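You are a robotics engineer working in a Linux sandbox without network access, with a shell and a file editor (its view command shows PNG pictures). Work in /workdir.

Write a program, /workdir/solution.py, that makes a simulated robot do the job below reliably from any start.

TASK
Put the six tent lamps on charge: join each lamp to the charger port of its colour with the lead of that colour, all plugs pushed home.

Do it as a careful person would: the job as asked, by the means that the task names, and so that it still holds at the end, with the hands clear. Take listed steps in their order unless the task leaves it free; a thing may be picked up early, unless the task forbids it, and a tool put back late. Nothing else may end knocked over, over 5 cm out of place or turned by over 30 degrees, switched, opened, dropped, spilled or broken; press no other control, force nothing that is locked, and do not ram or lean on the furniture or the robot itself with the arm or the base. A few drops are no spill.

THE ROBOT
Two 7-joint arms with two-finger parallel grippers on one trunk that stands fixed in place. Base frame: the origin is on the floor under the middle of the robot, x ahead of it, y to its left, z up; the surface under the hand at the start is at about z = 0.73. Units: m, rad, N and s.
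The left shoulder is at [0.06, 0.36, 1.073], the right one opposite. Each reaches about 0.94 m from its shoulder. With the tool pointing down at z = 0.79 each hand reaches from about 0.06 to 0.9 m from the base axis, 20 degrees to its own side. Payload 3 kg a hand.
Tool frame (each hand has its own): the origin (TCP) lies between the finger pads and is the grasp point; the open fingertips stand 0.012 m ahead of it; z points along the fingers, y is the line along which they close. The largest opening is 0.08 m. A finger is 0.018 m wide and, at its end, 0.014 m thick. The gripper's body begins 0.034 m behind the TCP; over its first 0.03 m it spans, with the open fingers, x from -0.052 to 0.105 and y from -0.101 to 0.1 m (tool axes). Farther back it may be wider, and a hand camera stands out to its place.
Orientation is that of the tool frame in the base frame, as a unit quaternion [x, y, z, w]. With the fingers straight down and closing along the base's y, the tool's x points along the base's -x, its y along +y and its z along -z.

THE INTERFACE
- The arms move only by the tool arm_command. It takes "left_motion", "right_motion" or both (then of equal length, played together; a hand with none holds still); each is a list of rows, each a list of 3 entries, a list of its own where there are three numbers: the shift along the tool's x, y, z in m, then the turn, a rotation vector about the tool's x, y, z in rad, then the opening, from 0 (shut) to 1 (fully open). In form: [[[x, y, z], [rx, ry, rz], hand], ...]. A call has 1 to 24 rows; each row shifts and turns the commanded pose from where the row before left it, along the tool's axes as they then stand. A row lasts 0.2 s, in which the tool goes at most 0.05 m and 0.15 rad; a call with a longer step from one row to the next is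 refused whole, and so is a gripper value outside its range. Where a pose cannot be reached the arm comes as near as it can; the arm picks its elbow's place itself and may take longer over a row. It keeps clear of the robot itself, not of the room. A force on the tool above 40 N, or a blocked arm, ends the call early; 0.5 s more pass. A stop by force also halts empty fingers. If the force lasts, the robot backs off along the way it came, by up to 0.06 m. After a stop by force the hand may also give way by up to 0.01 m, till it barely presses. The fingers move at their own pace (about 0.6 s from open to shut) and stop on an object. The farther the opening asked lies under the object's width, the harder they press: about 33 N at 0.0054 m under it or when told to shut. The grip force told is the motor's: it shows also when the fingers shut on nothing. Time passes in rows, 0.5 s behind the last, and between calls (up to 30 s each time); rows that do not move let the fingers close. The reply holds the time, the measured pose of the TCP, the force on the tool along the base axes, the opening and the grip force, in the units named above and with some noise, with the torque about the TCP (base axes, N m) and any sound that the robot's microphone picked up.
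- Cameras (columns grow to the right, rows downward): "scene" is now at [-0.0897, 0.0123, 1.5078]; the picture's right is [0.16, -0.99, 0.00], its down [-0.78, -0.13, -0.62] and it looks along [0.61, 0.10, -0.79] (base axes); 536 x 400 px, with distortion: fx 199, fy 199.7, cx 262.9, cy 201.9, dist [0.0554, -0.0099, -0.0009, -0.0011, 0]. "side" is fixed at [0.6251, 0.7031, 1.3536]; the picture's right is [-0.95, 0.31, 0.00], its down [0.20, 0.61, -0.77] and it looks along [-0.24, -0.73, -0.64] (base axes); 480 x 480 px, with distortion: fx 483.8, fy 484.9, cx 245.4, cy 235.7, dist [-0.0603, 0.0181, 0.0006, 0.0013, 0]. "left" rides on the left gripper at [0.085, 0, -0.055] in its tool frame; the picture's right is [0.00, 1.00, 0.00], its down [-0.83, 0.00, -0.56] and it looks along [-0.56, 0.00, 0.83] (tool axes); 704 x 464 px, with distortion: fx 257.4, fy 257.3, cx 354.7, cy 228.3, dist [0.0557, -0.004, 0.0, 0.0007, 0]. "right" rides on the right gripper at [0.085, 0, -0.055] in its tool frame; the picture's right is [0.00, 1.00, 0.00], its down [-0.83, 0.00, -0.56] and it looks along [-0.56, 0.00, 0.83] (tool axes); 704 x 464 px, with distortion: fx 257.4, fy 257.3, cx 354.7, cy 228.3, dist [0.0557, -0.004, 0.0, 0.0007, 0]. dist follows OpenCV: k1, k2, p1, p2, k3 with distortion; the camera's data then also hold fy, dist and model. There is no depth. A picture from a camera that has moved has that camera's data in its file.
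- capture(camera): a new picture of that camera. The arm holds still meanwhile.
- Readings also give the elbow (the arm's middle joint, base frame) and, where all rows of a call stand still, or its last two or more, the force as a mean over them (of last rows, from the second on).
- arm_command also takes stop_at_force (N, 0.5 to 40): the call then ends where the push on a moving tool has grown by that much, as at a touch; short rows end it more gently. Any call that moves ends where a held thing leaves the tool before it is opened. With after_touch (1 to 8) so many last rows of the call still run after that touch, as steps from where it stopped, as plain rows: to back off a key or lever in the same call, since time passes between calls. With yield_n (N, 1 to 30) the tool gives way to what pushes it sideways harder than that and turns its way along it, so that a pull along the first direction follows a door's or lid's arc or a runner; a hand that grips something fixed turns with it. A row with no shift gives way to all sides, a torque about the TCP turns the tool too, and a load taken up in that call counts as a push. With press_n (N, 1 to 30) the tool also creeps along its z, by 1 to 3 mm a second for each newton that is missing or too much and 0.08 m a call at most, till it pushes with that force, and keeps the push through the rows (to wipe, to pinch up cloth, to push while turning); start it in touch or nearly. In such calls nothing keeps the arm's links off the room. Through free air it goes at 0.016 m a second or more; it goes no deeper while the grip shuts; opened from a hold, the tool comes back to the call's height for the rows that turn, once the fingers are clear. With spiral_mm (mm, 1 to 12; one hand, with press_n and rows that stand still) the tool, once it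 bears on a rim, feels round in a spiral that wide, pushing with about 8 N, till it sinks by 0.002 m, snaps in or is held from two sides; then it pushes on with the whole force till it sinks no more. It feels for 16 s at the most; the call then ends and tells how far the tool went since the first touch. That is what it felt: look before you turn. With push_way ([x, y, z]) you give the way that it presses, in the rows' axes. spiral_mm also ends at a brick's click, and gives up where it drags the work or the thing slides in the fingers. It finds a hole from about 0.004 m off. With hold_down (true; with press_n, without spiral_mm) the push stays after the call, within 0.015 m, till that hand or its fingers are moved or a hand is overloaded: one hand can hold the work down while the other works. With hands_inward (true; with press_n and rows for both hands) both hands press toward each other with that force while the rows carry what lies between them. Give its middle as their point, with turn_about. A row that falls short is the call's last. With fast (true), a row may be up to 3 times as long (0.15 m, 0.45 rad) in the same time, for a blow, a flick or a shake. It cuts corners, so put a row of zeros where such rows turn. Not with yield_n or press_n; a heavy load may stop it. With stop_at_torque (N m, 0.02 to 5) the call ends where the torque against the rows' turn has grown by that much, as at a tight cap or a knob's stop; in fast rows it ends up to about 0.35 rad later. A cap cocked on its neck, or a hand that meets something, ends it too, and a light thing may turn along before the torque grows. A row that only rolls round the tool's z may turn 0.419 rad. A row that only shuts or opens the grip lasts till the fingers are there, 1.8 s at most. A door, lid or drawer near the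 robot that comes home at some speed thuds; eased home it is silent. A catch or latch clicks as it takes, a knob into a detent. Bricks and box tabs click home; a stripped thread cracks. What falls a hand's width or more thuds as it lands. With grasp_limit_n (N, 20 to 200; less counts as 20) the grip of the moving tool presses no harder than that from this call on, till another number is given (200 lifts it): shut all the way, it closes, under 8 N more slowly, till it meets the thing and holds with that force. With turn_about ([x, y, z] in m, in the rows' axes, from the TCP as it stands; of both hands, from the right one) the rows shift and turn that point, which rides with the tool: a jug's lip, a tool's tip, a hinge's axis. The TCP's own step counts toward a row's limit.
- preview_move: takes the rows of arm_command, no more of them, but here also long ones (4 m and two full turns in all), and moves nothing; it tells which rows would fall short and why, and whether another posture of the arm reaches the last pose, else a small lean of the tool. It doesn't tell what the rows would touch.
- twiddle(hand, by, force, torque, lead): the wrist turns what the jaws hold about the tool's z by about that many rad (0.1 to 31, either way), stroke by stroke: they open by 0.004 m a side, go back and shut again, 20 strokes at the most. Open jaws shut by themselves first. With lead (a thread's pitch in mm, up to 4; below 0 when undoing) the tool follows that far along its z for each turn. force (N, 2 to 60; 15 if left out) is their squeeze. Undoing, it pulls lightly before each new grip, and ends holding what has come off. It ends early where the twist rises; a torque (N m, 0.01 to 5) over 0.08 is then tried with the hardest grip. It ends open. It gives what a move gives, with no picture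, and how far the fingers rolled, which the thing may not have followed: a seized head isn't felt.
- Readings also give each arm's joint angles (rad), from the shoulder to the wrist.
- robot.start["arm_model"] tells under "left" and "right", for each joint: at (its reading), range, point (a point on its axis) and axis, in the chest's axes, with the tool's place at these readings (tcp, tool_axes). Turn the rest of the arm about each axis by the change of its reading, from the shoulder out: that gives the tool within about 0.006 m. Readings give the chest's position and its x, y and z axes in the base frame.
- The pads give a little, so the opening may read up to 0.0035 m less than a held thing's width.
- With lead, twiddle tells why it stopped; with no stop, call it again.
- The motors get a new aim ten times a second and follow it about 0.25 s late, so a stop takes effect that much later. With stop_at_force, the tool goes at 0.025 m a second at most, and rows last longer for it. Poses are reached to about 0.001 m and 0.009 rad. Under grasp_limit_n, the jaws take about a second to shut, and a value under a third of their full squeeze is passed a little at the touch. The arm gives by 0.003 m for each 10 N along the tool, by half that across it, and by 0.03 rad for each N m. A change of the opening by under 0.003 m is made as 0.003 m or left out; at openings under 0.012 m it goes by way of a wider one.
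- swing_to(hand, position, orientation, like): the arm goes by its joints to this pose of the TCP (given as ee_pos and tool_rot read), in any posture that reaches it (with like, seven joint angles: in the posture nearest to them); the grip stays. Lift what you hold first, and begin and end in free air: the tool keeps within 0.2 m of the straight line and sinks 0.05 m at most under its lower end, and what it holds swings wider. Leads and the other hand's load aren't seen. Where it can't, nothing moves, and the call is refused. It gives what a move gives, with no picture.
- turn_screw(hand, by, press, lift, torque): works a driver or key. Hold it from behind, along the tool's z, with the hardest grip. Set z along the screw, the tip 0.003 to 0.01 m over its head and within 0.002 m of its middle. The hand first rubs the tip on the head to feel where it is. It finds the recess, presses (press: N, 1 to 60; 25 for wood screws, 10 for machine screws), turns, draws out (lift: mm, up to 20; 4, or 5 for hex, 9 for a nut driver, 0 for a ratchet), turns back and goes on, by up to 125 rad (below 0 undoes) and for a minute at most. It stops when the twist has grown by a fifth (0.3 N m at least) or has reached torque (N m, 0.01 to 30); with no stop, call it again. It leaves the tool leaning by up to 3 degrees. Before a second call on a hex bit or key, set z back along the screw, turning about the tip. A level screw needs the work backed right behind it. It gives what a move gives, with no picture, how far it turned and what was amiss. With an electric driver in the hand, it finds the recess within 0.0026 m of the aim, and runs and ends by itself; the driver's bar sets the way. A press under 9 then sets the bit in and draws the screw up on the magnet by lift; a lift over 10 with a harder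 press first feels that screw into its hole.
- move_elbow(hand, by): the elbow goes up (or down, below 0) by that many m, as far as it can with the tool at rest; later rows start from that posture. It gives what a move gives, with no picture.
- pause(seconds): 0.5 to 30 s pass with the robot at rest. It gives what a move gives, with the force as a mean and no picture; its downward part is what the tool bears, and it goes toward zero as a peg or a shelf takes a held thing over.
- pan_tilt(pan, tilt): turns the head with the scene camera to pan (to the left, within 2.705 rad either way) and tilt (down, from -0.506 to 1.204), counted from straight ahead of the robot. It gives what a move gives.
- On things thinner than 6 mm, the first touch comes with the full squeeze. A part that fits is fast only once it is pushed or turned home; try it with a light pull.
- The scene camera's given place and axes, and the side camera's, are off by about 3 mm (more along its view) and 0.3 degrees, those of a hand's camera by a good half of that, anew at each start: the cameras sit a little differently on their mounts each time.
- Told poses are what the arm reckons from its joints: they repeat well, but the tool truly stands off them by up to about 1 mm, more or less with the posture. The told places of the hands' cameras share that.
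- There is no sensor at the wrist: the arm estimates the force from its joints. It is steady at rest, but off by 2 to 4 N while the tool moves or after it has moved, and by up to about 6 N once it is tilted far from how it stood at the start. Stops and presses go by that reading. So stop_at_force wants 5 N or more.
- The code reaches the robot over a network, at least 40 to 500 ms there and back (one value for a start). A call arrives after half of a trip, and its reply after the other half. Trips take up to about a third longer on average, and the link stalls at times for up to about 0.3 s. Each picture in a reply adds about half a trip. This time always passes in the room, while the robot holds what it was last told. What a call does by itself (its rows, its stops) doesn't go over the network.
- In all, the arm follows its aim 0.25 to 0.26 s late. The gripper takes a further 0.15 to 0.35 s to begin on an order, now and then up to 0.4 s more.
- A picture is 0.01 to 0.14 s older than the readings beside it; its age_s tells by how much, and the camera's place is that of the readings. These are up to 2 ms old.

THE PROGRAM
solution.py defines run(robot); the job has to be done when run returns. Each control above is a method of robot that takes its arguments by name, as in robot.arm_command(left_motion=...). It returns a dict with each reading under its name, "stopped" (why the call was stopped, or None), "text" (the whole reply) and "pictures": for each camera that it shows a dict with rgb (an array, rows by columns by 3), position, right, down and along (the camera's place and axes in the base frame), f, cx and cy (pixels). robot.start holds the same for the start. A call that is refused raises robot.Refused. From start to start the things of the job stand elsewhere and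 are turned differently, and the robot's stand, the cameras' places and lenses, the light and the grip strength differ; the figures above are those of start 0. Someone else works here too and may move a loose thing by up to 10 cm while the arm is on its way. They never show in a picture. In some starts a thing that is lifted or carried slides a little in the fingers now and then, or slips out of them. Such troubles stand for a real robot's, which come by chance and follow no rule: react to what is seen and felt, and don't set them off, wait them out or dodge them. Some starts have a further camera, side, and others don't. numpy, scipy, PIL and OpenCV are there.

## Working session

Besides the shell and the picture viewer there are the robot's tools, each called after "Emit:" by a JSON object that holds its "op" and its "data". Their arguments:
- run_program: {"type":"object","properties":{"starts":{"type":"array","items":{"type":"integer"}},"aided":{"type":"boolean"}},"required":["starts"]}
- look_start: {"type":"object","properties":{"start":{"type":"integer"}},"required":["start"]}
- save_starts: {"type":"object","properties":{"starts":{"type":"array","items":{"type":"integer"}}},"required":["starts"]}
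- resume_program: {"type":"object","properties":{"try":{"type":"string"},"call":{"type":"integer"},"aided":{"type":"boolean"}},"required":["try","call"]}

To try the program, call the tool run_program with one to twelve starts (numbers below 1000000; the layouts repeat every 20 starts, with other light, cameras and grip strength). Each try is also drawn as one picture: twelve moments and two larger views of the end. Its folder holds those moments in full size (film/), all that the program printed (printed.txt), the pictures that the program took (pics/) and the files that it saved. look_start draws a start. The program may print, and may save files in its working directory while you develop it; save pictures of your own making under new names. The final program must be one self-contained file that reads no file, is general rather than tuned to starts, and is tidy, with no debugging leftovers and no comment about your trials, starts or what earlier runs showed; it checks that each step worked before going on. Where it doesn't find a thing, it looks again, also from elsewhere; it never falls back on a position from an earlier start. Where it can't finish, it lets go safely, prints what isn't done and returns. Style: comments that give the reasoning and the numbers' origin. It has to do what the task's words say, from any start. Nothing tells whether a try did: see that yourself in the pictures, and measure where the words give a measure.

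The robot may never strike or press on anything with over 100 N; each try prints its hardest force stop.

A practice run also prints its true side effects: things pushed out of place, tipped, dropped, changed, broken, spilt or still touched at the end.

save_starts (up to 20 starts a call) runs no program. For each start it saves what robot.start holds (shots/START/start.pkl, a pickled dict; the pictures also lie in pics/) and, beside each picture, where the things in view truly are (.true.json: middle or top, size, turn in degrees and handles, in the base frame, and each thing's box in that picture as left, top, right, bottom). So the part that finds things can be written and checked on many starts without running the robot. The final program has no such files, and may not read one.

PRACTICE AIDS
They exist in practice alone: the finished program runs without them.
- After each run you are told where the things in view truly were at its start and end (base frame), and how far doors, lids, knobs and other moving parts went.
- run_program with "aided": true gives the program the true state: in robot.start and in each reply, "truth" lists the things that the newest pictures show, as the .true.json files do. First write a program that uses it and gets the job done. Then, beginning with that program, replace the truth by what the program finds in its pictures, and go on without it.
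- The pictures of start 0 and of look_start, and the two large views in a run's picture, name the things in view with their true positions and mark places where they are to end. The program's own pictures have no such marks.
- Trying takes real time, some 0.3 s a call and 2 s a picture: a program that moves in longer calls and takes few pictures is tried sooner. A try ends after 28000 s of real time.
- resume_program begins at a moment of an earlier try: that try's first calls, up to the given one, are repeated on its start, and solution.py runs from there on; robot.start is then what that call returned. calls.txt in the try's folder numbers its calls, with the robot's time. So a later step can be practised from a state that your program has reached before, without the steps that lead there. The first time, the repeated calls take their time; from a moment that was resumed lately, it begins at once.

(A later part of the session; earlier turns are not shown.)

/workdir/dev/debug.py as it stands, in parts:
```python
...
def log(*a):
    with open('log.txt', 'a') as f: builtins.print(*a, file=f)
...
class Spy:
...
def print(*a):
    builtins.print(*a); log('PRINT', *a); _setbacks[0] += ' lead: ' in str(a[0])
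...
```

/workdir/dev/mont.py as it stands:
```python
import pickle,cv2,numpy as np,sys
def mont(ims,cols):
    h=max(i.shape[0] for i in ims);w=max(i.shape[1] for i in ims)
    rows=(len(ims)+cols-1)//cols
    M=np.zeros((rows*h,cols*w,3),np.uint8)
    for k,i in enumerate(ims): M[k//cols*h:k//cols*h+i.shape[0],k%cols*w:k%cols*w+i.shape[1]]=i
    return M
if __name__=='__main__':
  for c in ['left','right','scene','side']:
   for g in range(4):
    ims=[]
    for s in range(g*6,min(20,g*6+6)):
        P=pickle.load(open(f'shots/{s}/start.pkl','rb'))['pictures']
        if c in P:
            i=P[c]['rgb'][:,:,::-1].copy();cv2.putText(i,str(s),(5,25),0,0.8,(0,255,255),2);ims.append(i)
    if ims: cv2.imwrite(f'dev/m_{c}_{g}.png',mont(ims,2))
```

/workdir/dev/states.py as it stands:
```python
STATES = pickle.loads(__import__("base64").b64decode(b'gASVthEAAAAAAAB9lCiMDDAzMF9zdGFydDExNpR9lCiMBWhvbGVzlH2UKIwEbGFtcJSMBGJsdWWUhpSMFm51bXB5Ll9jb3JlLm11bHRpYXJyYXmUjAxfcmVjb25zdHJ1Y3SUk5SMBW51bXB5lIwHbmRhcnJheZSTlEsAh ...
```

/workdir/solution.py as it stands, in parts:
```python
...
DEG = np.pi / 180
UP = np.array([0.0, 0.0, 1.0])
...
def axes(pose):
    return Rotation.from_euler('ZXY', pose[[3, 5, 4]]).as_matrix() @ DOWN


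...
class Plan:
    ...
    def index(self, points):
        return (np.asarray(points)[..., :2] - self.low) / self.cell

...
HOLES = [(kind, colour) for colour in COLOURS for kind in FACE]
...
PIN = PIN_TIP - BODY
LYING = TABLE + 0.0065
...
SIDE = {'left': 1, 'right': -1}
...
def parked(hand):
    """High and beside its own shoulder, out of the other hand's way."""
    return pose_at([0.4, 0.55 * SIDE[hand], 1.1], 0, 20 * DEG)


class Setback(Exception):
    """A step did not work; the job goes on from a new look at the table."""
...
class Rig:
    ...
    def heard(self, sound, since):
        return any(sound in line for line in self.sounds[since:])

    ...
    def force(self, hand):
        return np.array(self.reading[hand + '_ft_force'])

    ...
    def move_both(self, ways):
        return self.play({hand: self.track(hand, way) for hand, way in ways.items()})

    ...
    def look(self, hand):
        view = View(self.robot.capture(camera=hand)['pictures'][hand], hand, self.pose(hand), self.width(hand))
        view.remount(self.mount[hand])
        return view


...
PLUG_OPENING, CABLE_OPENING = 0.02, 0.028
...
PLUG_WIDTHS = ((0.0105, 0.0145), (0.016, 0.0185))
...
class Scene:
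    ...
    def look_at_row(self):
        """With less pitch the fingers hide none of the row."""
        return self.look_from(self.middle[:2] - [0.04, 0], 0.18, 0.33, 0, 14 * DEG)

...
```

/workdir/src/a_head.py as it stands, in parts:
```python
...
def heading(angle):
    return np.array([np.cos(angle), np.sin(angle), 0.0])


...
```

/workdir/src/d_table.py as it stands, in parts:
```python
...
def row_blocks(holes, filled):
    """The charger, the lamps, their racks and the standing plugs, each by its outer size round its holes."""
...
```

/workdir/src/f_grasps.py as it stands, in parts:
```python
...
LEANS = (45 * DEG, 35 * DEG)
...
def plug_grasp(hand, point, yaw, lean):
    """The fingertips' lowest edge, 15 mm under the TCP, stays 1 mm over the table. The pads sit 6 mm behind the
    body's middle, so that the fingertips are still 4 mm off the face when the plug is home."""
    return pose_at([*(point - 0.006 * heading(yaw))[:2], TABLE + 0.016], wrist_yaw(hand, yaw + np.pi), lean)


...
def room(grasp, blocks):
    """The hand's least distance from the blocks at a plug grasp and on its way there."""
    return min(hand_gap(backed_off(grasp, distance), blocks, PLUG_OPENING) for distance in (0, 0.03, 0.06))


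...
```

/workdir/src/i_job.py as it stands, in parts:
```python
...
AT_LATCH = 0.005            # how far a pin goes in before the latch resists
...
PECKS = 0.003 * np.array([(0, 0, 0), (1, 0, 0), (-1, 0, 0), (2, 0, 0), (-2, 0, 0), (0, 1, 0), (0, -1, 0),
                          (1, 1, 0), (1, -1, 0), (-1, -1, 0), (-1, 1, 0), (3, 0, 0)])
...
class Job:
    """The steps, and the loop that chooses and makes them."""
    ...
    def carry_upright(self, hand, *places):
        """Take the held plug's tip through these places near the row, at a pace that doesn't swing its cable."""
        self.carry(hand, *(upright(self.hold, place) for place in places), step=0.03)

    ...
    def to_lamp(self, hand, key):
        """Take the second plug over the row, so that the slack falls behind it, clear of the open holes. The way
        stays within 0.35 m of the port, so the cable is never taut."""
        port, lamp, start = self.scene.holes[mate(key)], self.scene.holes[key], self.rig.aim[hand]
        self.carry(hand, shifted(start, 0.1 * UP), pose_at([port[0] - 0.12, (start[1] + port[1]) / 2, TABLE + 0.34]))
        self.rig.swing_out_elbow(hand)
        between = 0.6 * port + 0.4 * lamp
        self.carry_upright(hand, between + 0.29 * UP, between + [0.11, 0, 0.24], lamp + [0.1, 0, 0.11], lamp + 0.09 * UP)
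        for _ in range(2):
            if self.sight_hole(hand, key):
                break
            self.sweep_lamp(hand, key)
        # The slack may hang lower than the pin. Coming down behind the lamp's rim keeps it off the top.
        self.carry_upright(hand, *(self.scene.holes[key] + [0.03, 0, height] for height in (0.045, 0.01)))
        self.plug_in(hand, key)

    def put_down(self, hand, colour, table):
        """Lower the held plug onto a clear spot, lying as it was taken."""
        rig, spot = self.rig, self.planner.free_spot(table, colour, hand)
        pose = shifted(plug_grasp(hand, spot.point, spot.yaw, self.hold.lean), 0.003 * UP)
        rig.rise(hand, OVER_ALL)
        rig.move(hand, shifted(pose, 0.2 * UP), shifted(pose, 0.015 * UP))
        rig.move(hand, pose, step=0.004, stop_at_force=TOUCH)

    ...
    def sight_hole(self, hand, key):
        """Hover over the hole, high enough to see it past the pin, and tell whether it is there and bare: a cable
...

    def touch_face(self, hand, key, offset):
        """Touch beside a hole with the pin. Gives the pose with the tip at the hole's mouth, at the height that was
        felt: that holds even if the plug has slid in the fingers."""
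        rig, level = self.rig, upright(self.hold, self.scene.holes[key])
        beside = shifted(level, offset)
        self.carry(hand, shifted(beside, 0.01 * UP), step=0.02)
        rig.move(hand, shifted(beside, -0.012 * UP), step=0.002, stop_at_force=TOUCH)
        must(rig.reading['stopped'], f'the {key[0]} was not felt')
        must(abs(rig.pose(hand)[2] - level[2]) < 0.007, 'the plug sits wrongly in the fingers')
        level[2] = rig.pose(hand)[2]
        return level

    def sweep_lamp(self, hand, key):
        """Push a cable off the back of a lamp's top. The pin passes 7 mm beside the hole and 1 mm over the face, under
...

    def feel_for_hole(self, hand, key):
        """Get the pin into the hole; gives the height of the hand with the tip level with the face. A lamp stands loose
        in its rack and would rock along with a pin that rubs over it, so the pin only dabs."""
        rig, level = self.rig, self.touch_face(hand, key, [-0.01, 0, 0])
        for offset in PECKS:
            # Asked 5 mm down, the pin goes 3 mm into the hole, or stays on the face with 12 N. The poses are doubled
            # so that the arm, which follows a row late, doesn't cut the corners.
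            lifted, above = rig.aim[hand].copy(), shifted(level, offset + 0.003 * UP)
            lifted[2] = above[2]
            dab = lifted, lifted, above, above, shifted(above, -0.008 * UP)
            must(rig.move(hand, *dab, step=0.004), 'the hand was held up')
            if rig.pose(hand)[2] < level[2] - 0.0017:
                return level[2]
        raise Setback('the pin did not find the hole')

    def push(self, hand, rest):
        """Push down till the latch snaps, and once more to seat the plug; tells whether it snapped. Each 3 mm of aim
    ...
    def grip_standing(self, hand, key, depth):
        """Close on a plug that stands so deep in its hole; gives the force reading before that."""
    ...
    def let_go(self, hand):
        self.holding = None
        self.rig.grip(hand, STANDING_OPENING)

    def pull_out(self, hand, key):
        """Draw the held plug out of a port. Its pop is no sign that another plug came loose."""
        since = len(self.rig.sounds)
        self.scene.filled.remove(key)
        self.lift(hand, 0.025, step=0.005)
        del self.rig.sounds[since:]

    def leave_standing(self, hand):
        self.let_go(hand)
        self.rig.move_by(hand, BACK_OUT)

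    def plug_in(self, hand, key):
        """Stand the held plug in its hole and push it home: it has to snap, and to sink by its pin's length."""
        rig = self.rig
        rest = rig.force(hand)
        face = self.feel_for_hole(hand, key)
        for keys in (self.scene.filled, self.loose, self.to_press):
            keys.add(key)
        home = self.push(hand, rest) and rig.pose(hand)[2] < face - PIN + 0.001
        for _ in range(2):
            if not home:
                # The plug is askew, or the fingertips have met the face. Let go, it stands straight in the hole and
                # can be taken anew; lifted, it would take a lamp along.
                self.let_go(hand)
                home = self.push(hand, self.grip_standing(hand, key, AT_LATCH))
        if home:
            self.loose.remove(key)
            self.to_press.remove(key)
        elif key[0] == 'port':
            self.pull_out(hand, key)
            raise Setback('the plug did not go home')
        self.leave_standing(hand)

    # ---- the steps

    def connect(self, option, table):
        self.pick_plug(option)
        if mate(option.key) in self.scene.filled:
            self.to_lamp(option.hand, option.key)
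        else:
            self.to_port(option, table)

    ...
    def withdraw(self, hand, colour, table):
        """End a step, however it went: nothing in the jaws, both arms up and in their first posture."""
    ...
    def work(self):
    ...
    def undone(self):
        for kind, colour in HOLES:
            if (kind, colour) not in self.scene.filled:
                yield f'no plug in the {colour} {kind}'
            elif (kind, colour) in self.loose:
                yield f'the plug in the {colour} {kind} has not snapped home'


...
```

```bash
cd /workdir; python3 - <<'EOF'
p='src/i_job.py'; s=open(p).read()
s=s.replace('''        self.carry_upright(hand, between + 0.29 * UP, between + [0.11, 0, 0.24], lamp + [0.1, 0, 0.11], lamp + 0.09 * UP)
''','''        self.carry_upright(hand, between + 0.29 * UP, between + [0.11, 0, 0.24],
                           lamp + [0.1, 0, 0.11], lamp + 0.09 * UP)
''')
open(p,'w').write(s)
EOF
cat > dev/res_job.py <<'EOF'

# ==== resume with the survey's state
def run(robot):
    start = robot.start
    start.setdefault('chest position', [0, 0, 1.073])
    start.setdefault('arm_model', {h: {'point': [None, [0.06, 0.36 * s, 0]]} for h, s in SIDE.items()})
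    job = Job(Spy(robot)); rig, scene = job.rig, job.scene
    t = start['time']
    name = '030_start116' if t > 700 else '030_start119' if t > 600 else '030_start130'
    st = STATES[name]
    for k in ('holes', 'middle', 'outline', 'grey'): setattr(scene, k, st[k])
    rig.mount, rig.posture = st['mount'], st['posture']
    if name == '030_start116':
        rig.opening = {h: PLUG_OPENING for h in SIDE}
        scene.filled = {k for k in HOLES if k[1] not in ('red', 'orange')} | {('port', 'orange')}
        port = scene.holes['port', 'orange']
        job.planner.spots['orange'] = [Record(side=s, point=np.array([port[0] - 0.205, port[1] + s * 0.155, LYING])) for s in (1, -1)]
        scene.find_row = scene.look_down
        job.work()
        job.rig.move_both({hand: [parked(hand)] for hand in SIDE})
        print(list(job.undone())); return
    hand = min(SIDE, key=lambda h: rig.aim[h][2])
    key = {'left': ('lamp', 'yellow'), 'right': ('lamp', 'orange')}[hand]
    pose = rig.aim[hand]
    job.hold = Record(tip=(scene.holes[key] + 0.055 * UP - pose[:3]) @ axes(pose) * [1, 0, 1], lean=round(pose[4] / DEG / 5) * 5 * DEG + 90 * DEG)
    rig.opening[hand] = 0; job.holding = PLUG_WIDTHS
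    try:
        for _ in range(2):
            if job.sight_hole(hand, key): break
            job.sweep_lamp(hand, key)
        job.carry_upright(hand, *(scene.holes[key] + [0.03, 0, height] for height in (0.045, 0.01)))
        rig.look(hand)
        job.plug_in(hand, key)
    except Setback as e: log('SETBACK', e)
    rig.look(hand)
    job.withdraw(hand, key[1], None); scene.look_at_row()
    log('loose', job.loose)
EOF
cat src/[a-y]_*.py dev/debug.py dev/states.py dev/res_job.py > solution.py; python3 -m py_compile solution.py
```

```text
(no output)
```

Emit:
{"op": "resume_program", "data": {"try": "030_start119", "call": 351}}

```text
start 119: the program ran to its end; ended at 711 s after 21 calls; force stops 0; side effects: none; picture: runs/033_start119/film.png
truly, at the start (base frame, m): red lead middle [0.561, -0.09, 0.733]; red plug middle [0.543, 0.043, 0.736], turned -115.0 degrees; red plug middle [0.577, 0.044, 0.736], turned 91.0 degrees; yellow lead middle [0.454, 0.302, 0.733]; yellow plug middle [0.397, 0.187, 0.736], turned 163.0 degrees; yellow plug middle [0.427, 0.166, 0.736], turned 159.0 degrees; green lead middle [0.479, -0.178, 0.734]; green plug middle [0.396, -0.072, 0.736], turned -56.0 degrees; green plug middle [0.424, -0.057, 0.737], turned -61.0 degrees; blue lead middle [0.528, 0.29, 0.733]; blue plug middle [0.528, 0.156, 0.736], turned 6.0 degrees; blue plug middle [0.563, 0.16, 0.736], turned 42.0 degrees; orange lead middle [0.451, -0.083, 0.733]; orange plug middle [0.463, 0.049, 0.736], turned -114.0 degrees; orange plug middle [0.496, 0.044, 0.736], turned 77.0 degrees; white lead middle [0.487, 0.294, 0.736]
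truly, at the end (base frame, m): red lead middle [0.674, 0.293, 0.846]; red plug middle [0.63, 0.154, 0.814], turned 1.0 degrees; red plug middle [0.63, 0.412, 0.838], turned -179.0 degrees; yellow lead middle [0.66, 0.247, 0.84]; yellow plug middle [0.63, 0.34, 0.838], turned -90.0 degrees; yellow plug middle [0.63, 0.082, 0.814], turned 180.0 degrees; green lead middle [0.69, 0.232, 0.815]; green plug middle [0.63, 0.19, 0.814], turned 1.0 degrees; green plug middle [0.63, 0.268, 0.838], turned -180.0 degrees; blue lead middle [0.47, 0.494, 0.733]; blue plug middle [0.509, 0.368, 0.736], turned -95.0 degrees; blue plug middle [0.524, 0.373, 0.736], turned 103.0 degrees; orange lead middle [0.699, -0.062, 0.815]; orange plug middle [0.63, 0.01, 0.814], turned 0.0 degrees; orange plug middle [0.63, -0.14, 0.838], turned 180.0 degrees; white lead middle [0.693, -0.084, 0.822]
```

Emit:
{"op": "resume_program", "data": {"try": "030_start130", "call": 273}}

```text
start 130: the program ran to its end; ended at 572 s after 48 calls; force stops 0; side effects: none; picture: runs/034_start130/film.png
truly, at the start (base frame, m): red lead middle [0.496, -0.142, 0.733]; red plug middle [0.479, -0.009, 0.736], turned -111.0 degrees; red plug middle [0.513, -0.009, 0.736], turned -64.0 degrees; yellow lead middle [0.3, 0.304, 0.732]; yellow plug middle [0.336, 0.176, 0.736], turned 103.0 degrees; yellow plug middle [0.366, 0.187, 0.736], turned -76.0 degrees; green lead middle [0.354, -0.161, 0.733]; green plug middle [0.333, -0.028, 0.736], turned 83.0 degrees; green plug middle [0.367, -0.027, 0.736], turned 111.0 degrees; blue lead middle [0.496, 0.242, 0.733]; blue plug middle [0.479, 0.109, 0.736], turned -93.0 degrees; blue plug middle [0.513, 0.109, 0.736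], turned -80.0 degrees; orange lead middle [0.435, -0.099, 0.733]; orange plug middle [0.414, 0.034, 0.736], turned 99.0 degrees; orange plug middle [0.448, 0.035, 0.736], turned 137.0 degrees; white lead middle [0.348, 0.226, 0.734]
truly, at the end (base frame, m): red lead middle [0.493, -0.141, 0.733]; red plug middle [0.479, -0.009, 0.736], turned 144.0 degrees; red plug middle [0.512, -0.009, 0.736], turned -153.0 degrees; yellow lead middle [0.355, 0.259, 0.735]; yellow plug middle [0.449, 0.16, 0.749], turned 57.0 degrees; yellow plug middle [0.438, 0.164, 0.736], turned 40.0 degrees; green lead middle [0.628, 0.182, 0.813]; green plug middle [0.581, 0.148, 0.814], turned 0.0 degrees; green plug middle [0.58, 0.218, 0.838], turned -179.0 degrees; blue lead middle [0.496, 0.242, 0.733]; blue plug middle [0.48, 0.109, 0.736], turned 148.0 degrees; blue plug middle [0.513, 0.109, 0.736], turned -75.0 degrees; orange lead middle [0.624, -0.121, 0.821]; orange plug middle [0.569, -0.032, 0.814], turned 0.0 degrees; orange plug middle [0.579, -0.19, 0.838], turned 179.0 degrees; white lead middle [0.57, -0.134, 0.824]
```

```bash
cd /workdir; cut -c1-170 runs/033_start119/log.txt | grep -v "^   look" | head -16; echo; cut -c1-170 runs/034_start130/log.txt | grep -v "^   look"; python3 - <<'EOF'
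import glob,cv2,numpy as np
t=[]
for r in ('033_start119','034_start130'):
    for f in sorted(glob.glob(f'/workdir/runs/{r}/pics/*.png'))[1:]:
        if ('left' in f)!=(r[:3]=='033'): continue
        im=cv2.resize(cv2.imread(f)[20:380,170:530],None,fx=1.15,fy=1.15,interpolation=cv2.INTER_CUBIC); cv2.putText(im,f.split('/')[-1][:5],(5,20),0,0.7,(0,255,255),2); t.append(im)
while len(t)%4: t.append(0*t[0])
cv2.imwrite('/workdir/dev/a.png',np.vstack([np.hstack(t[i:i+4]) for i in range(0,len(t),4)]))
EOF
```

```text
   #1 t=685/4 l [0.6199 0.3401 0.9098 | 0 -55 0] e[-0.   0.   0.1] F[0.3, 2.2, -2.8] w0.0122 q[-1.5  1.1  1.4  2.4 -2.6  0.7  1.7]  
sight_hole ('lamp', 'yellow') True [0.  0.1 0. ] calls 2
   #3 t=687/10 l [0.6497 0.3401 0.8638 | 0 -55 0] e[-0.2 -0.1 -0.9] F[-1.0, 1.1, -1.7] w0.0122 q[-1.3  1.2  1.2  2.3 -2.7  0.7  1.7]  
   #5 t=688/15 l [0.6092 0.3403 0.8640 | 0 -55 0] e[-0.7  0.1 -0.7] F[0.3, 0.0, -1.7] w0.0122 q[-1.4  1.2  1.3  2.4 -2.7  0.8  1.7]  
   #6 t=690/21 l [0.6094 0.3403 0.8561 | 0 -55 0] e[-0.5  0.1 13.4] F[-0.2, 0.9, -0.2] w0.0122 q[-1.4  1.2  1.2  2.4 -2.7  0.8  1.7] {'stop_at_force': 8} ["stopped in row
   #7 t=692/27 l [0.6211 0.3397 0.8531 | 0 -55 0] e[ 1.2 -0.5  2. ] F[3.7, 0.8, 4.8] w0.0122 q[-1.4  1.2  1.2  2.4 -2.7  0.8  1.7]  
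feel_for_hole ('lamp', 'yellow') face 1.4 peck [0. 0.] sank 3.0
   #8 t=693/30 l [0.6210 0.3399 0.8520 | -0 -56 -0] e[ 0.8 -0.3  3.9] F[3.7, 1.0, 8.1] w0.0122 q[-1.4  1.2  1.2  2.4 -2.7  0.8  1.7]  
   #9 t=694/32 l [0.6211 0.3401 0.8480 | -0 -55 -0] e[ 0.7 -0.1  2.9] F[1.3, 0.0, 7.8] w0.0122 q[-1.4  1.2  1.2  2.4 -2.8  0.8  1.7]  ['heard: snap']
   #10 t=695/34 l [0.6208 0.3400 0.8468 | -0 -56 -0] e[ 0.4 -0.2  4.7] F[0.5, -0.3, 10.9] w0.0122 q[-1.4  1.2  1.2  2.4 -2.8  0.8  1.7]  
   #11 t=696/36 l [0.6206 0.3399 0.8467 | -0 -56 0] e[ 0.2 -0.3  7.6] F[0.2, 0.3, 19.5] w0.0122 q[-1.4  1.2  1.2  2.4 -2.8  0.8  1.7]  
   #12 t=697/37 l [0.6206 0.3399 0.8467 | 0 -56 0] e[0. 0. 0.] F[-0.3, 0.4, 0.5] w0.0122 q[-1.4  1.2  1.2  2.4 -2.8  0.8  1.7]  
push True depth 9.4
   #13 t=698/39 l [0.6206 0.3399 0.8467 | -0 -56 -0] e[0. 0. 0.] F[0.1, 0.3, -2.8] w0.022 q[-1.4  1.2  1.2  2.4 -2.8  0.8  1.7]  
   #14 t=699/40 l [0.5708 0.3398 0.8661 | -0 -56 -0] e[ 0.2 -0.1 -0.6] F[1.0, 0.7, -2.2] w0.022 q[-1.6  1.2  1.3  2.6 -2.8  0.8  1.7]  
   #16 t=700/42 l [0.5705 0.3398 1.0200 | 0 -56 0] e[-0.1 -0.1  0. ] F[-0.7, 0.7, -2.3] w0.022 q[-1.8  1.1  1.7  2.6 -2.3  0.8  1.5]  

   #1 t=516/4 r [0.5710 -0.1901 0.9074 | 0 -55 0] e[ 0.1 -0.5  0.1] F[2.6, 1.1, 1.3] w0.0123 q[-1.2  1.   1.4  2.5 -2.5  1.1  1.9]  
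sight_hole ('lamp', 'orange') False [0. 0. 0.] calls 2
   #3 t=518/10 r [0.5560 -0.1823 0.8632 | -0 -55 0] e[ 0.1  0.3 -0.1] F[1.8, 0.7, 0.9] w0.0123 q[-1.1  1.1  1.3  2.6 -2.6  1.2  1.9]  
   #4 t=520/19 r [0.5563 -0.1829 0.8539 | 0 -55 0] e[ 0.4 -0.3 12.6] F[2.1, 0.1, 2.6] w0.0123 q[-1.1  1.1  1.3  2.6 -2.6  1.2  1.9] {'stop_at_force': 8} ["stopped in row 
   #5 t=521/21 r [0.5556 -0.1827 0.8545 | -0 -55 0] e[-0.3 -0.1 -0.4] F[1.9, 0.5, 1.1] w0.0123 q[-1.1  1.1  1.3  2.6 -2.6  1.2  1.9]  
   #6 t=524/32 r [0.6058 -0.1829 0.8536 | -0 -55 0] e[-0.1 -0.3 -1.3] F[2.0, -0.1, -0.4] w0.0123 q[-1.   1.2  1.3  2.4 -2.6  1.1  1.9] {'stop_at_force': 8} 
   #7 t=525/35 r [0.6060 -0.1834 0.8739 | -0 -55 0] e[ 0.1 -0.8 -1. ] F[3.2, 1.2, 0.5] w0.0123 q[-1.   1.1  1.3  2.4 -2.6  1.1  1.9]  
   #8 t=526/38 r [0.5721 -0.1899 0.9054 | 0 -55 0] e[ 1.2 -0.3 -1.9] F[2.5, 1.0, 0.0] w0.0123 q[-1.2  1.1  1.4  2.6 -2.5  1.1  1.9]  
sight_hole ('lamp', 'orange') False [0. 0. 0.] calls 2
   #10 t=528/44 r [0.5559 -0.1831 0.8623 | 0 -55 0] e[ 0.  -0.5 -1. ] F[3.5, 1.0, 1.7] w0.0123 q[-1.1  1.1  1.3  2.6 -2.6  1.2  1.9]  
   #11 t=530/50 r [0.5563 -0.1826 0.8538 | 0 -55 0] e[ 0.4  0.  12.5] F[3.6, 0.8, 2.5] w0.0123 q[-1.1  1.1  1.3  2.6 -2.6  1.2  1.9] {'stop_at_force': 8} ["stopped in row
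   #12 t=530/52 r [0.5562 -0.1828 0.8548 | 0 -55 0] e[ 0.3 -0.2  0. ] F[3.1, 0.2, 1.5] w0.0123 q[-1.1  1.1  1.3  2.6 -2.6  1.2  1.9]  
   #13 t=534/63 r [0.6061 -0.1830 0.8541 | 0 -55 0] e[ 0.2 -0.4 -0.7] F[1.7, 0.6, 0.5] w0.0123 q[-1.   1.1  1.3  2.4 -2.6  1.1  1.9] {'stop_at_force': 8} 
   #14 t=535/66 r [0.6060 -0.1828 0.8740 | 0 -55 0] e[ 0.1 -0.2 -0.8] F[3.5, 1.4, -0.2] w0.0123 q[-1.   1.1  1.3  2.4 -2.6  1.1  1.9]  
   #15 t=536/70 r [0.6012 -0.1899 0.8613 | 0 -55 0] e[ 0.3 -0.3 -1. ] F[4.1, -0.9, 0.7] w0.0123 q[-1.   1.1  1.3  2.4 -2.6  1.1  1.9]  
   #17 t=537/75 r [0.5612 -0.1897 0.8616 | 0 -55 0] e[ 0.3 -0.1 -0.7] F[4.0, 1.3, 0.0] w0.0123 q[-1.1  1.1  1.3  2.6 -2.6  1.1  1.9]  
   #18 t=539/84 r [0.5615 -0.1899 0.8538 | 0 -55 0] e[ 0.6 -0.3 13.5] F[2.4, 0.6, 1.5] w0.0123 q[-1.1  1.1  1.3  2.5 -2.6  1.1  1.9] {'stop_at_force': 8} ["stopped in row
   #19 t=541/91 r [0.5711 -0.1897 0.8503 | -0 -55 -0] e[ 0.2 -0.1  1.5] F[1.6, -1.0, 7.5] w0.0122 q[-1.1  1.1  1.3  2.5 -2.6  1.1  1.9]  
feel_for_hole ('lamp', 'orange') face 1.5 peck [0. 0.] sank 3.5
   #20 t=542/96 r [0.5706 -0.1898 0.8488 | 0 -55 -0] e[-0.3 -0.2  3. ] F[4.3, -0.2, 12.3] w0.0122 q[-1.1  1.1  1.3  2.5 -2.6  1.1  1.9]  
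   #21 t=543/98 r [0.5707 -0.1898 0.8469 | 0 -55 -0] e[-0.2 -0.2  4.1] F[2.4, -1.7, 15.5] w0.0122 q[-1.1  1.1  1.3  2.5 -2.6  1.1  1.9]  
   #22 t=544/101 r [0.5708 -0.1898 0.8457 | 0 -56 0] e[-0.1 -0.2  5.9] F[2.0, -2.0, 20.1] w0.0122 q[-1.1  1.1  1.2  2.5 -2.7  1.1  2. ]  ['heard: snap']
   #23 t=545/103 r [0.5707 -0.1899 0.8457 | -0 -56 -0] e[-0.1 -0.1  0. ] F[2.4, 0.1, 5.0] w0.0122 q[-1.1  1.1  1.2  2.5 -2.7  1.1  2. ]  
push True depth 8.1
   #24 t=546/105 r [0.5707 -0.1897 0.8447 | 0 -55 0] e[-0.1  0.1 -1. ] F[2.5, 0.2, 1.6] w0.0222 q[-1.1  1.1  1.2  2.5 -2.6  1.1  1.9]  
   #25 t=547/109 r [0.5714 -0.1893 0.8474 | 0 -45 0] e[-0.5  0.3 -0.6] F[2.5, 0.8, 0.2] w0.0222 q[-1.1  1.1  1.3  2.5 -2.4  1.   1.8]  
   #26 t=548/111 r [0.5714 -0.1893 0.8475 | 0 -45 0] e[-0.5  0.3 -0.5] F[2.7, 0.5, 0.6] w0.0123 q[-1.1  1.1  1.3  2.5 -2.4  1.   1.8]  
grip_standing ('lamp', 'orange')
   #27 t=549/113 r [0.5713 -0.1896 0.8473 | -0 -45 -0] e[-0.6  0.   2.3] F[2.2, -1.4, 8.7] w0.0123 q[-1.1  1.1  1.3  2.5 -2.4  1.   1.8]  
   #28 t=550/116 r [0.5711 -0.1897 0.8470 | -0 -45 -0] e[-0.8 -0.1  5. ] F[1.6, -2.5, 16.6] w0.0123 q[-1.1  1.1  1.3  2.5 -2.4  1.   1.8]  
   #29 t=550/118 r [0.5715 -0.1898 0.8461 | 0 -45 -0] e[-0.4 -0.1  7.1] F[2.0, -3.4, 20.3] w0.0123 q[-1.1  1.1  1.3  2.5 -2.4  1.   1.8]  
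   #30 t=551/120 r [0.5714 -0.1895 0.8459 | 0 -46 -0] e[-0.5  0.4  9.9] F[2.2, -4.4, 26.9] w0.0123 q[-1.1  1.1  1.3  2.5 -2.4  1.   1.8]  
   #31 t=552/122 r [0.5713 -0.1895 0.8461 | 0 -45 -0] e[-0.1  0.   0.2] F[3.9, -0.9, 3.0] w0.0123 q[-1.1  1.1  1.3  2.5 -2.4  1.   1.8]  
push False depth 7.7
   #32 t=553/125 r [0.5709 -0.1894 0.8452 | 0 -45 -0] e[-0.5  0.1 -0.7] F[2.6, 0.3, 0.6] w0.0222 q[-1.1  1.1  1.3  2.5 -2.4  1.   1.8]  
   #33 t=554/127 r [0.5720 -0.1892 0.8476 | 0 -45 -0] e[ 0.1  0.4 -0.4] F[1.7, 0.3, 1.0] w0.0222 q[-1.1  1.1  1.3  2.5 -2.4  1.   1.8]  
   #34 t=555/129 r [0.5709 -0.1893 0.8475 | 0 -45 -0] e[-1.   0.3 -0.5] F[1.5, -0.5, 1.2] w0.0123 q[-1.1  1.1  1.3  2.5 -2.4  1.   1.8]  
grip_standing ('lamp', 'orange')
   #35 t=556/132 r [0.5710 -0.1893 0.8476 | 0 -45 -0] e[-0.9  0.3  2.6] F[0.8, -2.2, 7.8] w0.0123 q[-1.1  1.1  1.3  2.5 -2.4  1.   1.8]  
   #36 t=557/135 r [0.5707 -0.1892 0.8474 | 0 -45 -0] e[-1.2  0.4  5.4] F[-0.7, -4.2, 17.3] w0.0123 q[-1.1  1.1  1.3  2.5 -2.4  1.   1.8]  
   #37 t=558/137 r [0.5706 -0.1893 0.8467 | 0 -46 -0] e[-1.3  0.6  7.7] F[-0.5, -5.1, 23.8] w0.0122 q[-1.1  1.1  1.3  2.5 -2.4  1.   1.8]  
   #38 t=558/139 r [0.5706 -0.1893 0.8466 | 0 -46 -0] e[-1.3  0.9 10.6] F[0.2, -4.0, 30.4] w0.0122 q[-1.1  1.1  1.3  2.5 -2.4  1.   1.8]  
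   #39 t=559/141 r [0.5707 -0.1895 0.8468 | 0 -45 -0] e[ 0.1 -0.2  0.2] F[2.5, -0.2, 4.3] w0.0122 q[-1.1  1.1  1.3  2.5 -2.4  1.   1.8]  
push False depth 7.0
   #40 t=560/144 r [0.5700 -0.1893 0.8457 | 0 -45 -0] e[-0.6  0.  -0.9] F[2.6, -0.1, 0.8] w0.0222 q[-1.1  1.1  1.3  2.5 -2.4  1.   1.8]  
   #41 t=562/145 r [0.5201 -0.1894 0.8668 | 0 -45 -0] e[-0.5 -0.1  0.2] F[3.3, 0.9, 0.3] w0.0222 q[-1.2  1.1  1.4  2.6 -2.4  1.1  1.8]  
   #43 t=563/148 r [0.5208 -0.1888 1.0199 | 0 -45 -0] e[ 0.2  0.5 -0.1] F[2.1, 0.2, 0.8] w0.0222 q[-1.4  1.   1.9  2.6 -1.9  1.1  1.6]  
   #44 t=568 swing_to right el[ 0.09 -0.34  1.4 ] q[ 0.3 -0.1  0.2  2.3  0.1  1.2  0.4] 
   #45 t=569 swing_to left el[0.07 0.36 1.4 ] q[ 0.3 -0.2 -0.1  2.4  0.   1.2  0.2] 
   #46 t=571/156 l [0.6042 0.2378 0.9869 | 0 14 -0] e[-0.9  0.1  0.8] F[-0.7, -1.4, 0.6] w0.0796 q[ 0.3  0.3 -0.1  1.9  0.1  1.2  0.2]  
   #46 t=571/156 r [0.6051 -0.1220 0.9869 | -0 14 -0] e[0.  0.3 0.8] F[1.2, 1.2, -0.9] w0.0192 q[0.3 0.4 0.1 1.8 0.1 1.2 0.4]  
loose {('lamp', 'orange')}
```

View /workdir/dev/a.png

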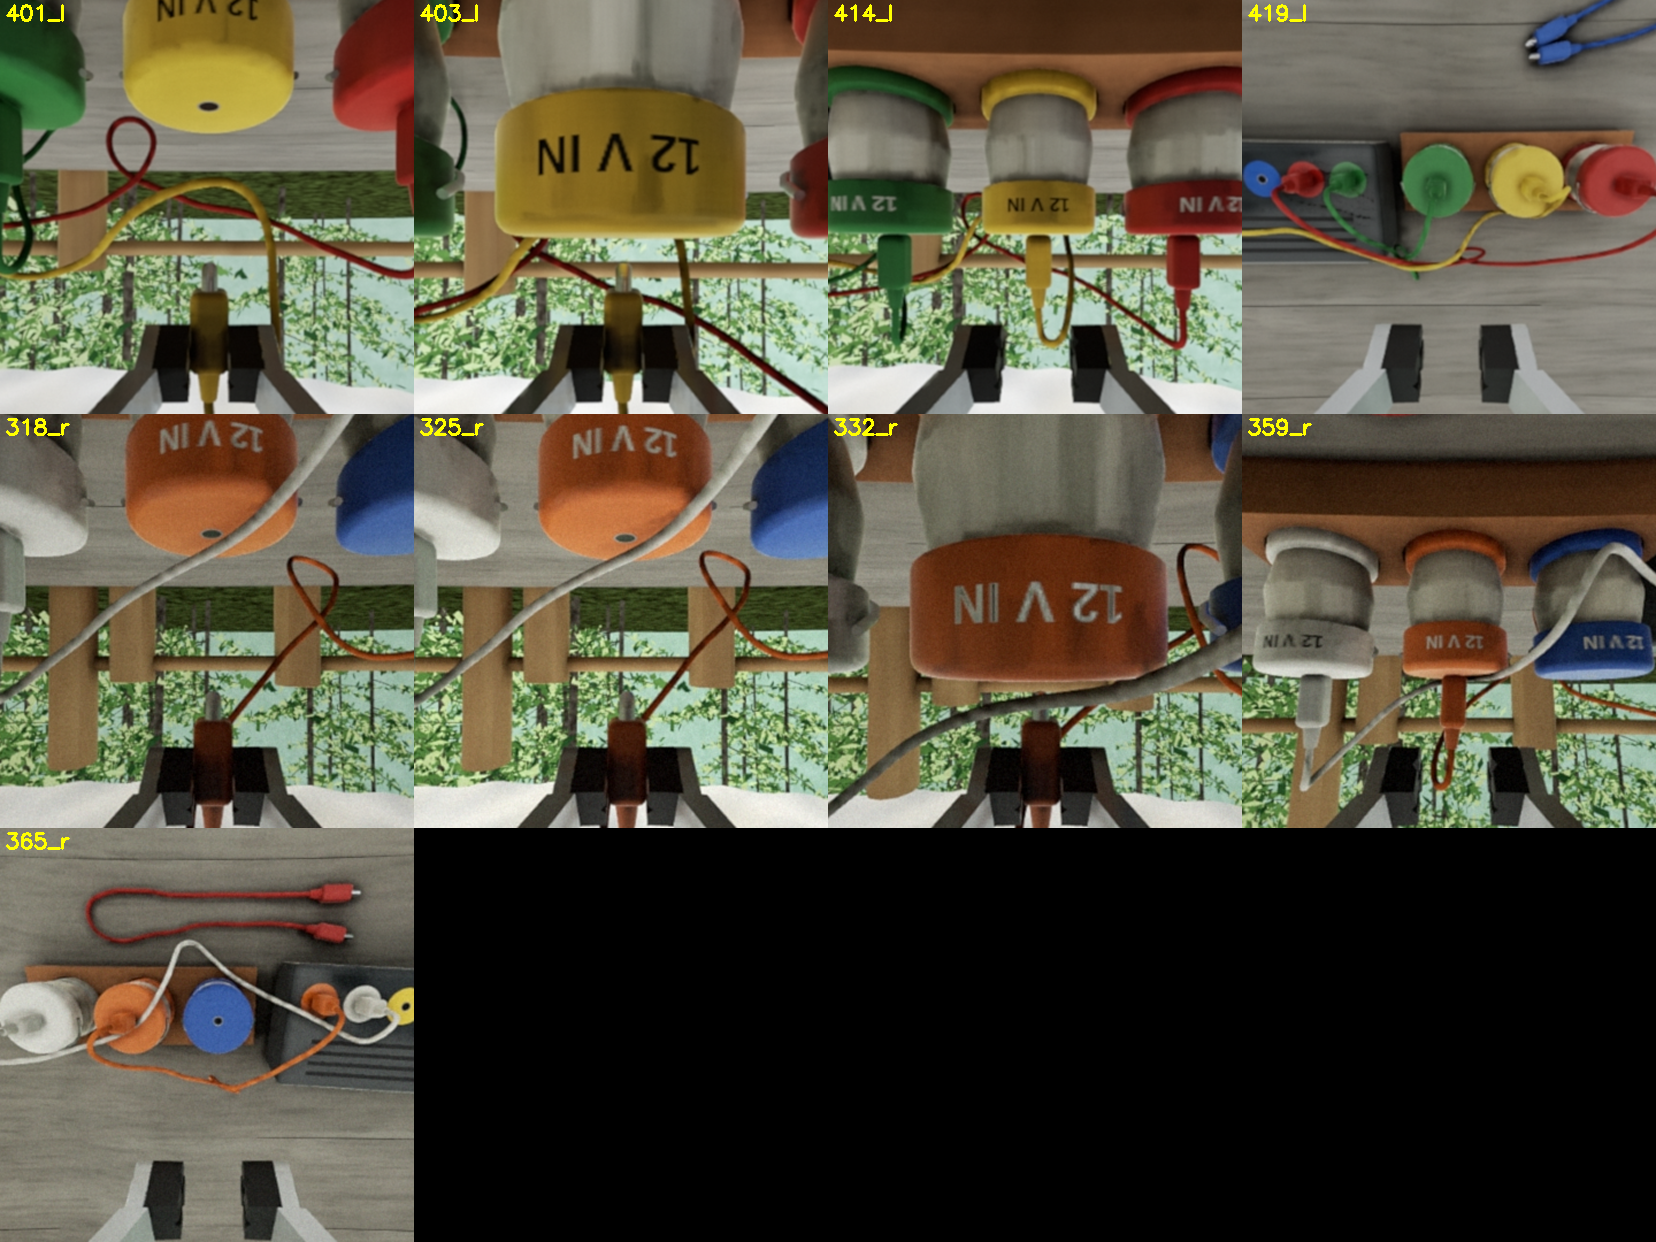

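```bash
cd /workdir; python3 - <<'EOF'
p='src/i_job.py'; s=open(p).read(); o=open('dev/i_job_030.py').read()
s=s.replace(s[s.index("    def touch_face(self"):s.index("        for offset in PECKS:")], o[o.index("    def feel_for_hole(self"):o.index("        for offset in PECKS:")])
old=s[s.index("        between = 0.6 * port + 0.4 * lamp"):s.index("    def put_down(self")]
new='''        between = 0.6 * port + 0.4 * lamp
        way = [between + 0.29 * UP, between + [0.11, 0, 0.24]]
        for _ in range(2):      # coming from behind once more draws the slack off the hole
            self.carry_upright(hand, *way, lamp + [0.1, 0, 0.11], lamp + 0.09 * UP)
            bare = self.sight_hole(hand, key)
            way, lamp = [lamp + 0.09 * UP], self.scene.holes[key]
            if bare:
                break
        # The slack may hang lower than the pin. Coming down behind the lamp's rim keeps it from under the plug.
        self.carry_upright(hand, lamp + [0.03, 0, 0.045], lamp + [0.03, 0, 0.01])
        self.plug_in(hand, key)

'''
s=s.replace(old,new)
old=s[s.index("    def plug_in(self"):s.index("    # ---- the steps")]
new='''    def plug_in(self, hand, key):
        """Stand the held plug in its hole and push it home: it has to snap, and to sink by its pin's length."""
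        rig = self.rig
        rest, since = rig.force(hand), len(rig.sounds)
        face = self.feel_for_hole(hand, key)
        for keys in (self.scene.filled, self.loose, self.to_press):
            keys.add(key)
        home = self.push(hand, rest) and rig.pose(hand)[2] < face - PIN + 0.001
        for _ in range(2):
            if not home:
                # The plug is askew, the fingertips have met the face, or a cable has to be squeezed aside. Let go, the
                # plug stands straight in the hole and can be taken anew; lifted, it would take a lamp along.
                self.let_go(hand)
                home = self.push(hand, self.grip_standing(hand, key, AT_LATCH))
        if rig.heard('snap', since):      # a latch snaps only once, however often the plug is pushed after that
            self.loose.remove(key)
        if home:
            self.to_press.remove(key)
        elif key[0] == 'port':
            self.pull_out(hand, key)
            raise Setback('the plug did not go home')
        self.leave_standing(hand)

'''
s=s.replace(old,new)
open(p,'w').write(s)
EOF
diff dev/i_job_030.py src/i_job.py; cat src/[a-y]_*.py dev/debug.py dev/states.py dev/res_job.py > solution.py; python3 -m py_compile solution.py
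```

```text
93a94,97
>     def carry_upright(self, hand, *places):
>         """Take the held plug's tip through these places near the row, at a pace that doesn't swing its cable."""
>         self.carry(hand, *(upright(self.hold, place) for place in places), step=0.03)
> 
113,115c117,123
<         lead hung over that spot."""
<         port, spot = self.scene.holes[key], self.planner.free_spot(table, key[1], hand)
<         self.planner.spots[key[1]].append(spot)
---
>         lead hung over that spot.
> 
>         A lead that has been laid twice in vain may have a loop twisted into it and hang short. So the hand then goes
>         down farther each time, up to the 0.2 m of cable that a loop as wide as a lamp takes."""
>         spots, port = self.planner.spots[key[1]], self.scene.holes[key]
>         short, spot = np.clip(0.1 * (len(spots) - 1), 0, 0.2), self.planner.free_spot(table, key[1], hand)
>         spots.append(spot)
120,121c128,129
<         self.carry(hand, shifted(touch, -0.01 * UP), step=0.004)
<         self.carry(hand, shifted(touch, (port - spot.point) * [0.5, 0.4, 0] - 0.15 * UP), step=0.02)
---
>         self.carry(hand, shifted(touch, -(0.01 + short) * UP), step=0.004)
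>         self.carry(hand, shifted(touch, (port - spot.point) * [0.5, 0.4, 0] - (0.15 + short / 3) * UP), step=0.02)
123c131
<         self.carry(hand, upright(self.hold, port + [-0.02, 0.05 * spot.side, 0.075]), step=0.03)
---
>         self.carry_upright(hand, port + [-0.02, 0.05 * spot.side, 0.075])
146,149c154,158
<         for _ in range(3):      # coming from behind once more draws a cable off the hole
<             way += [lamp + [0.1, 0, 0.11], lamp + 0.09 * UP]
<             self.carry(hand, *(upright(self.hold, place) for place in way), step=0.03)
<             if self.sight_hole(hand, key):
---
>         for _ in range(2):      # coming from behind once more draws the slack off the hole
>             self.carry_upright(hand, *way, lamp + [0.1, 0, 0.11], lamp + 0.09 * UP)
>             bare = self.sight_hole(hand, key)
>             way, lamp = [lamp + 0.09 * UP], self.scene.holes[key]
>             if bare:
151c160,161
<             way, lamp = way[-1:], self.scene.holes[key]
---
>         # The slack may hang lower than the pin. Coming down behind the lamp's rim keeps it from under the plug.
>         self.carry_upright(hand, lamp + [0.03, 0, 0.045], lamp + [0.03, 0, 0.01])
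184c194
<             self.carry(hand, upright(self.hold, holes[key] + 0.055 * UP), step=0.03)
---
>             self.carry_upright(hand, holes[key] + 0.055 * UP)
273c283
<         rest = rig.force(hand)
---
>         rest, since = rig.force(hand), len(rig.sounds)
280,281c290,291
<                 # The plug is askew, or the fingertips have met the face. Let go, it stands straight in the hole and
<                 # can be taken anew; lifted, it would take a lamp along.
---
>                 # The plug is askew, the fingertips have met the face, or a cable has to be squeezed aside. Let go, the
>                 # plug stands straight in the hole and can be taken anew; lifted, it would take a lamp along.
284c294
<         if home:
---
>         if rig.heard('snap', since):      # a latch snaps only once, however often the plug is pushed after that
285a296
>         if home:
```

Emit:
{"op": "resume_program", "data": {"try": "030_start116", "call": 354}}

```text
start 116: the program crashed; ended at 723 s after 3 calls; force stops 0; side effects: none; picture: runs/035_start116/film.png
truly, at the start (base frame, m): red lead middle [0.605, -0.196, 0.733]; red plug middle [0.591, -0.065, 0.736], turned 119.0 degrees; red plug middle [0.625, -0.062, 0.736], turned 78.0 degrees; yellow lead middle [0.473, 0.09, 0.733]; yellow plug middle [0.429, -0.037, 0.736], turned 79.0 degrees; yellow plug middle [0.462, -0.044, 0.736], turned 126.0 degrees; green lead middle [0.485, -0.24, 0.733]; green plug middle [0.432, -0.116, 0.736], turned 96.0 degrees; green plug middle [0.465, -0.107, 0.736], turned 125.0 degrees; blue lead middle [0.592, 0.165, 0.733]; blue plug middle [0.586, 0.03, 0.736], turned 109.0 degrees; blue plug middle [0.62, 0.033, 0.736], turned 75.0 degrees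; orange lead middle [0.539, -0.318, 0.734]; orange plug middle [0.514, -0.205, 0.736], turned -61.0 degrees; orange plug middle [0.543, -0.188, 0.736], turned 65.0 degrees; white lead middle [0.538, 0.135, 0.733]
truly, at the end (base frame, m): red lead middle [0.57, -0.192, 0.733]; red plug middle [0.463, -0.076, 0.736], turned 125.0 degrees; red plug middle [0.625, -0.061, 0.736], turned -126.0 degrees; yellow lead middle [0.666, 0.028, 0.812]; yellow plug middle [0.687, -0.077, 0.814], turned -180.0 degrees; yellow plug middle [0.486, 0.055, 0.738], turned 1.0 degrees; green lead middle [0.74, 0.1, 0.815]; green plug middle [0.689, 0.031, 0.814], turned 0.0 degrees; green plug middle [0.68, 0.118, 0.838], turned -180.0 degrees; blue lead middle [0.552, 0.16, 0.733]; blue plug middle [0.51, 0.025, 0.736], turned 64.0 degrees; blue plug middle [0.619, 0.033, 0.736], turned 144.0 degrees; orange lead middle [0.579, -0.378, 0.734]; orange plug middle [0.554, -0.291, 0.736], turned 86.0 degrees; orange plug middle [0.532, -0.258, 0.737], turned -43.0 degrees; white lead middle [0.733, -0.23, 0.825]
Traceback (most recent call last):
  File "solution.py", line 1671, in run
    job.work()
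    ~~~~~~~~^^
  File "solution.py", line 1641, in _worked
    try: _work(self)
         ~~~~~^^^^^^
  File "solution.py", line 1513, in work
    option, table = self.choose(views)
                    ~~~~~~~~~~~^^^^^^^
  File "solution.py", line 1499, in choose
    option = self.planner.next_step(table)
  File "solution.py", line 1585, in _nexted
    pickle.dump({k: v for k, v in self.scene.__dict__.items() if k != 'rig'} | dict(spots=self.spots, failures=[Record(hand=f.hand, key=f.key, at=f.at) for f in self.tried], mount=self.rig.mount, posture=self.rig.posture), open(f's{_calls[0]:04d}.pkl', 'wb'))
    ~~~~~~~~~~~^^^^^^^^^^^^^^^^^^^^^^^^^^^^^^^^^^^^^^^^^^^^^^^^^^^^^^^^^^^^^^^^^^^^^^^^^^^^^^^^^^^^^^^^^^^^^^^^^^^^^^^^^^^^^^^^^^^^^^^^^^^^^^^^^^^^^^^^^^^^^^^^^^^^^^^^^^^^^^^^^^^^^^^^^^^^^^^^^^^^^^^^^^^^^^^^^^^^^^^^^^^^^^^^^^^^^^^^^^^^^^^^^^^^^^^^^^^^^^^^^^^^
_pickle.PicklingError: Can't pickle <class '<run_path>.Scene'>: import of module '<run_path>' failed
```

```bash
cd /workdir/dev; cat > t41.py <<'EOF'
from lib import *
import pickle
exec(open('states.py').read())
st=STATES['030_start116']; holes=st['holes']
blocks=row_blocks(holes,{k for k in HOLES})
port=holes['port','orange']
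for ang in (0,20,37,50,60):
    row=[]
    for d in (0.12,0.14,0.16,0.18,0.2,0.22):
        best=[]
        for side in (1,-1):
            yaw=np.pi-side*ang*DEG; p=np.array([*(port+d*heading(yaw))[:2],LYING])
            best.append(max(room(plug_grasp('right',p,yaw,l),blocks) for l in LEANS))
        row.append('/'.join(f'{b*1000:4.0f}' for b in best))
    print(ang,row)
EOF
python3 t41.py
```

```text
0 [' -13/ -13', '   5/   5', '  18/  18', '  32/  32', '  43/  43', '  55/  55']
20 [' -14/ -19', '  -4/ -13', '  11/  -4', '  25/  12', '  43/  25', '  56/  38']
37 [' -25/ -24', ' -25/ -19', ' -10/ -18', '  -6/ -15', '  10/  -8', '  20/   6']
50 [' -34/ -28', ' -34/ -26', ' -27/ -21', ' -25/ -22', ' -15/ -19', '  -6/ -14']
60 [' -34/ -27', ' -34/ -29', ' -34/ -23', ' -34/ -25', ' -25/ -28', ' -25/ -22']
```

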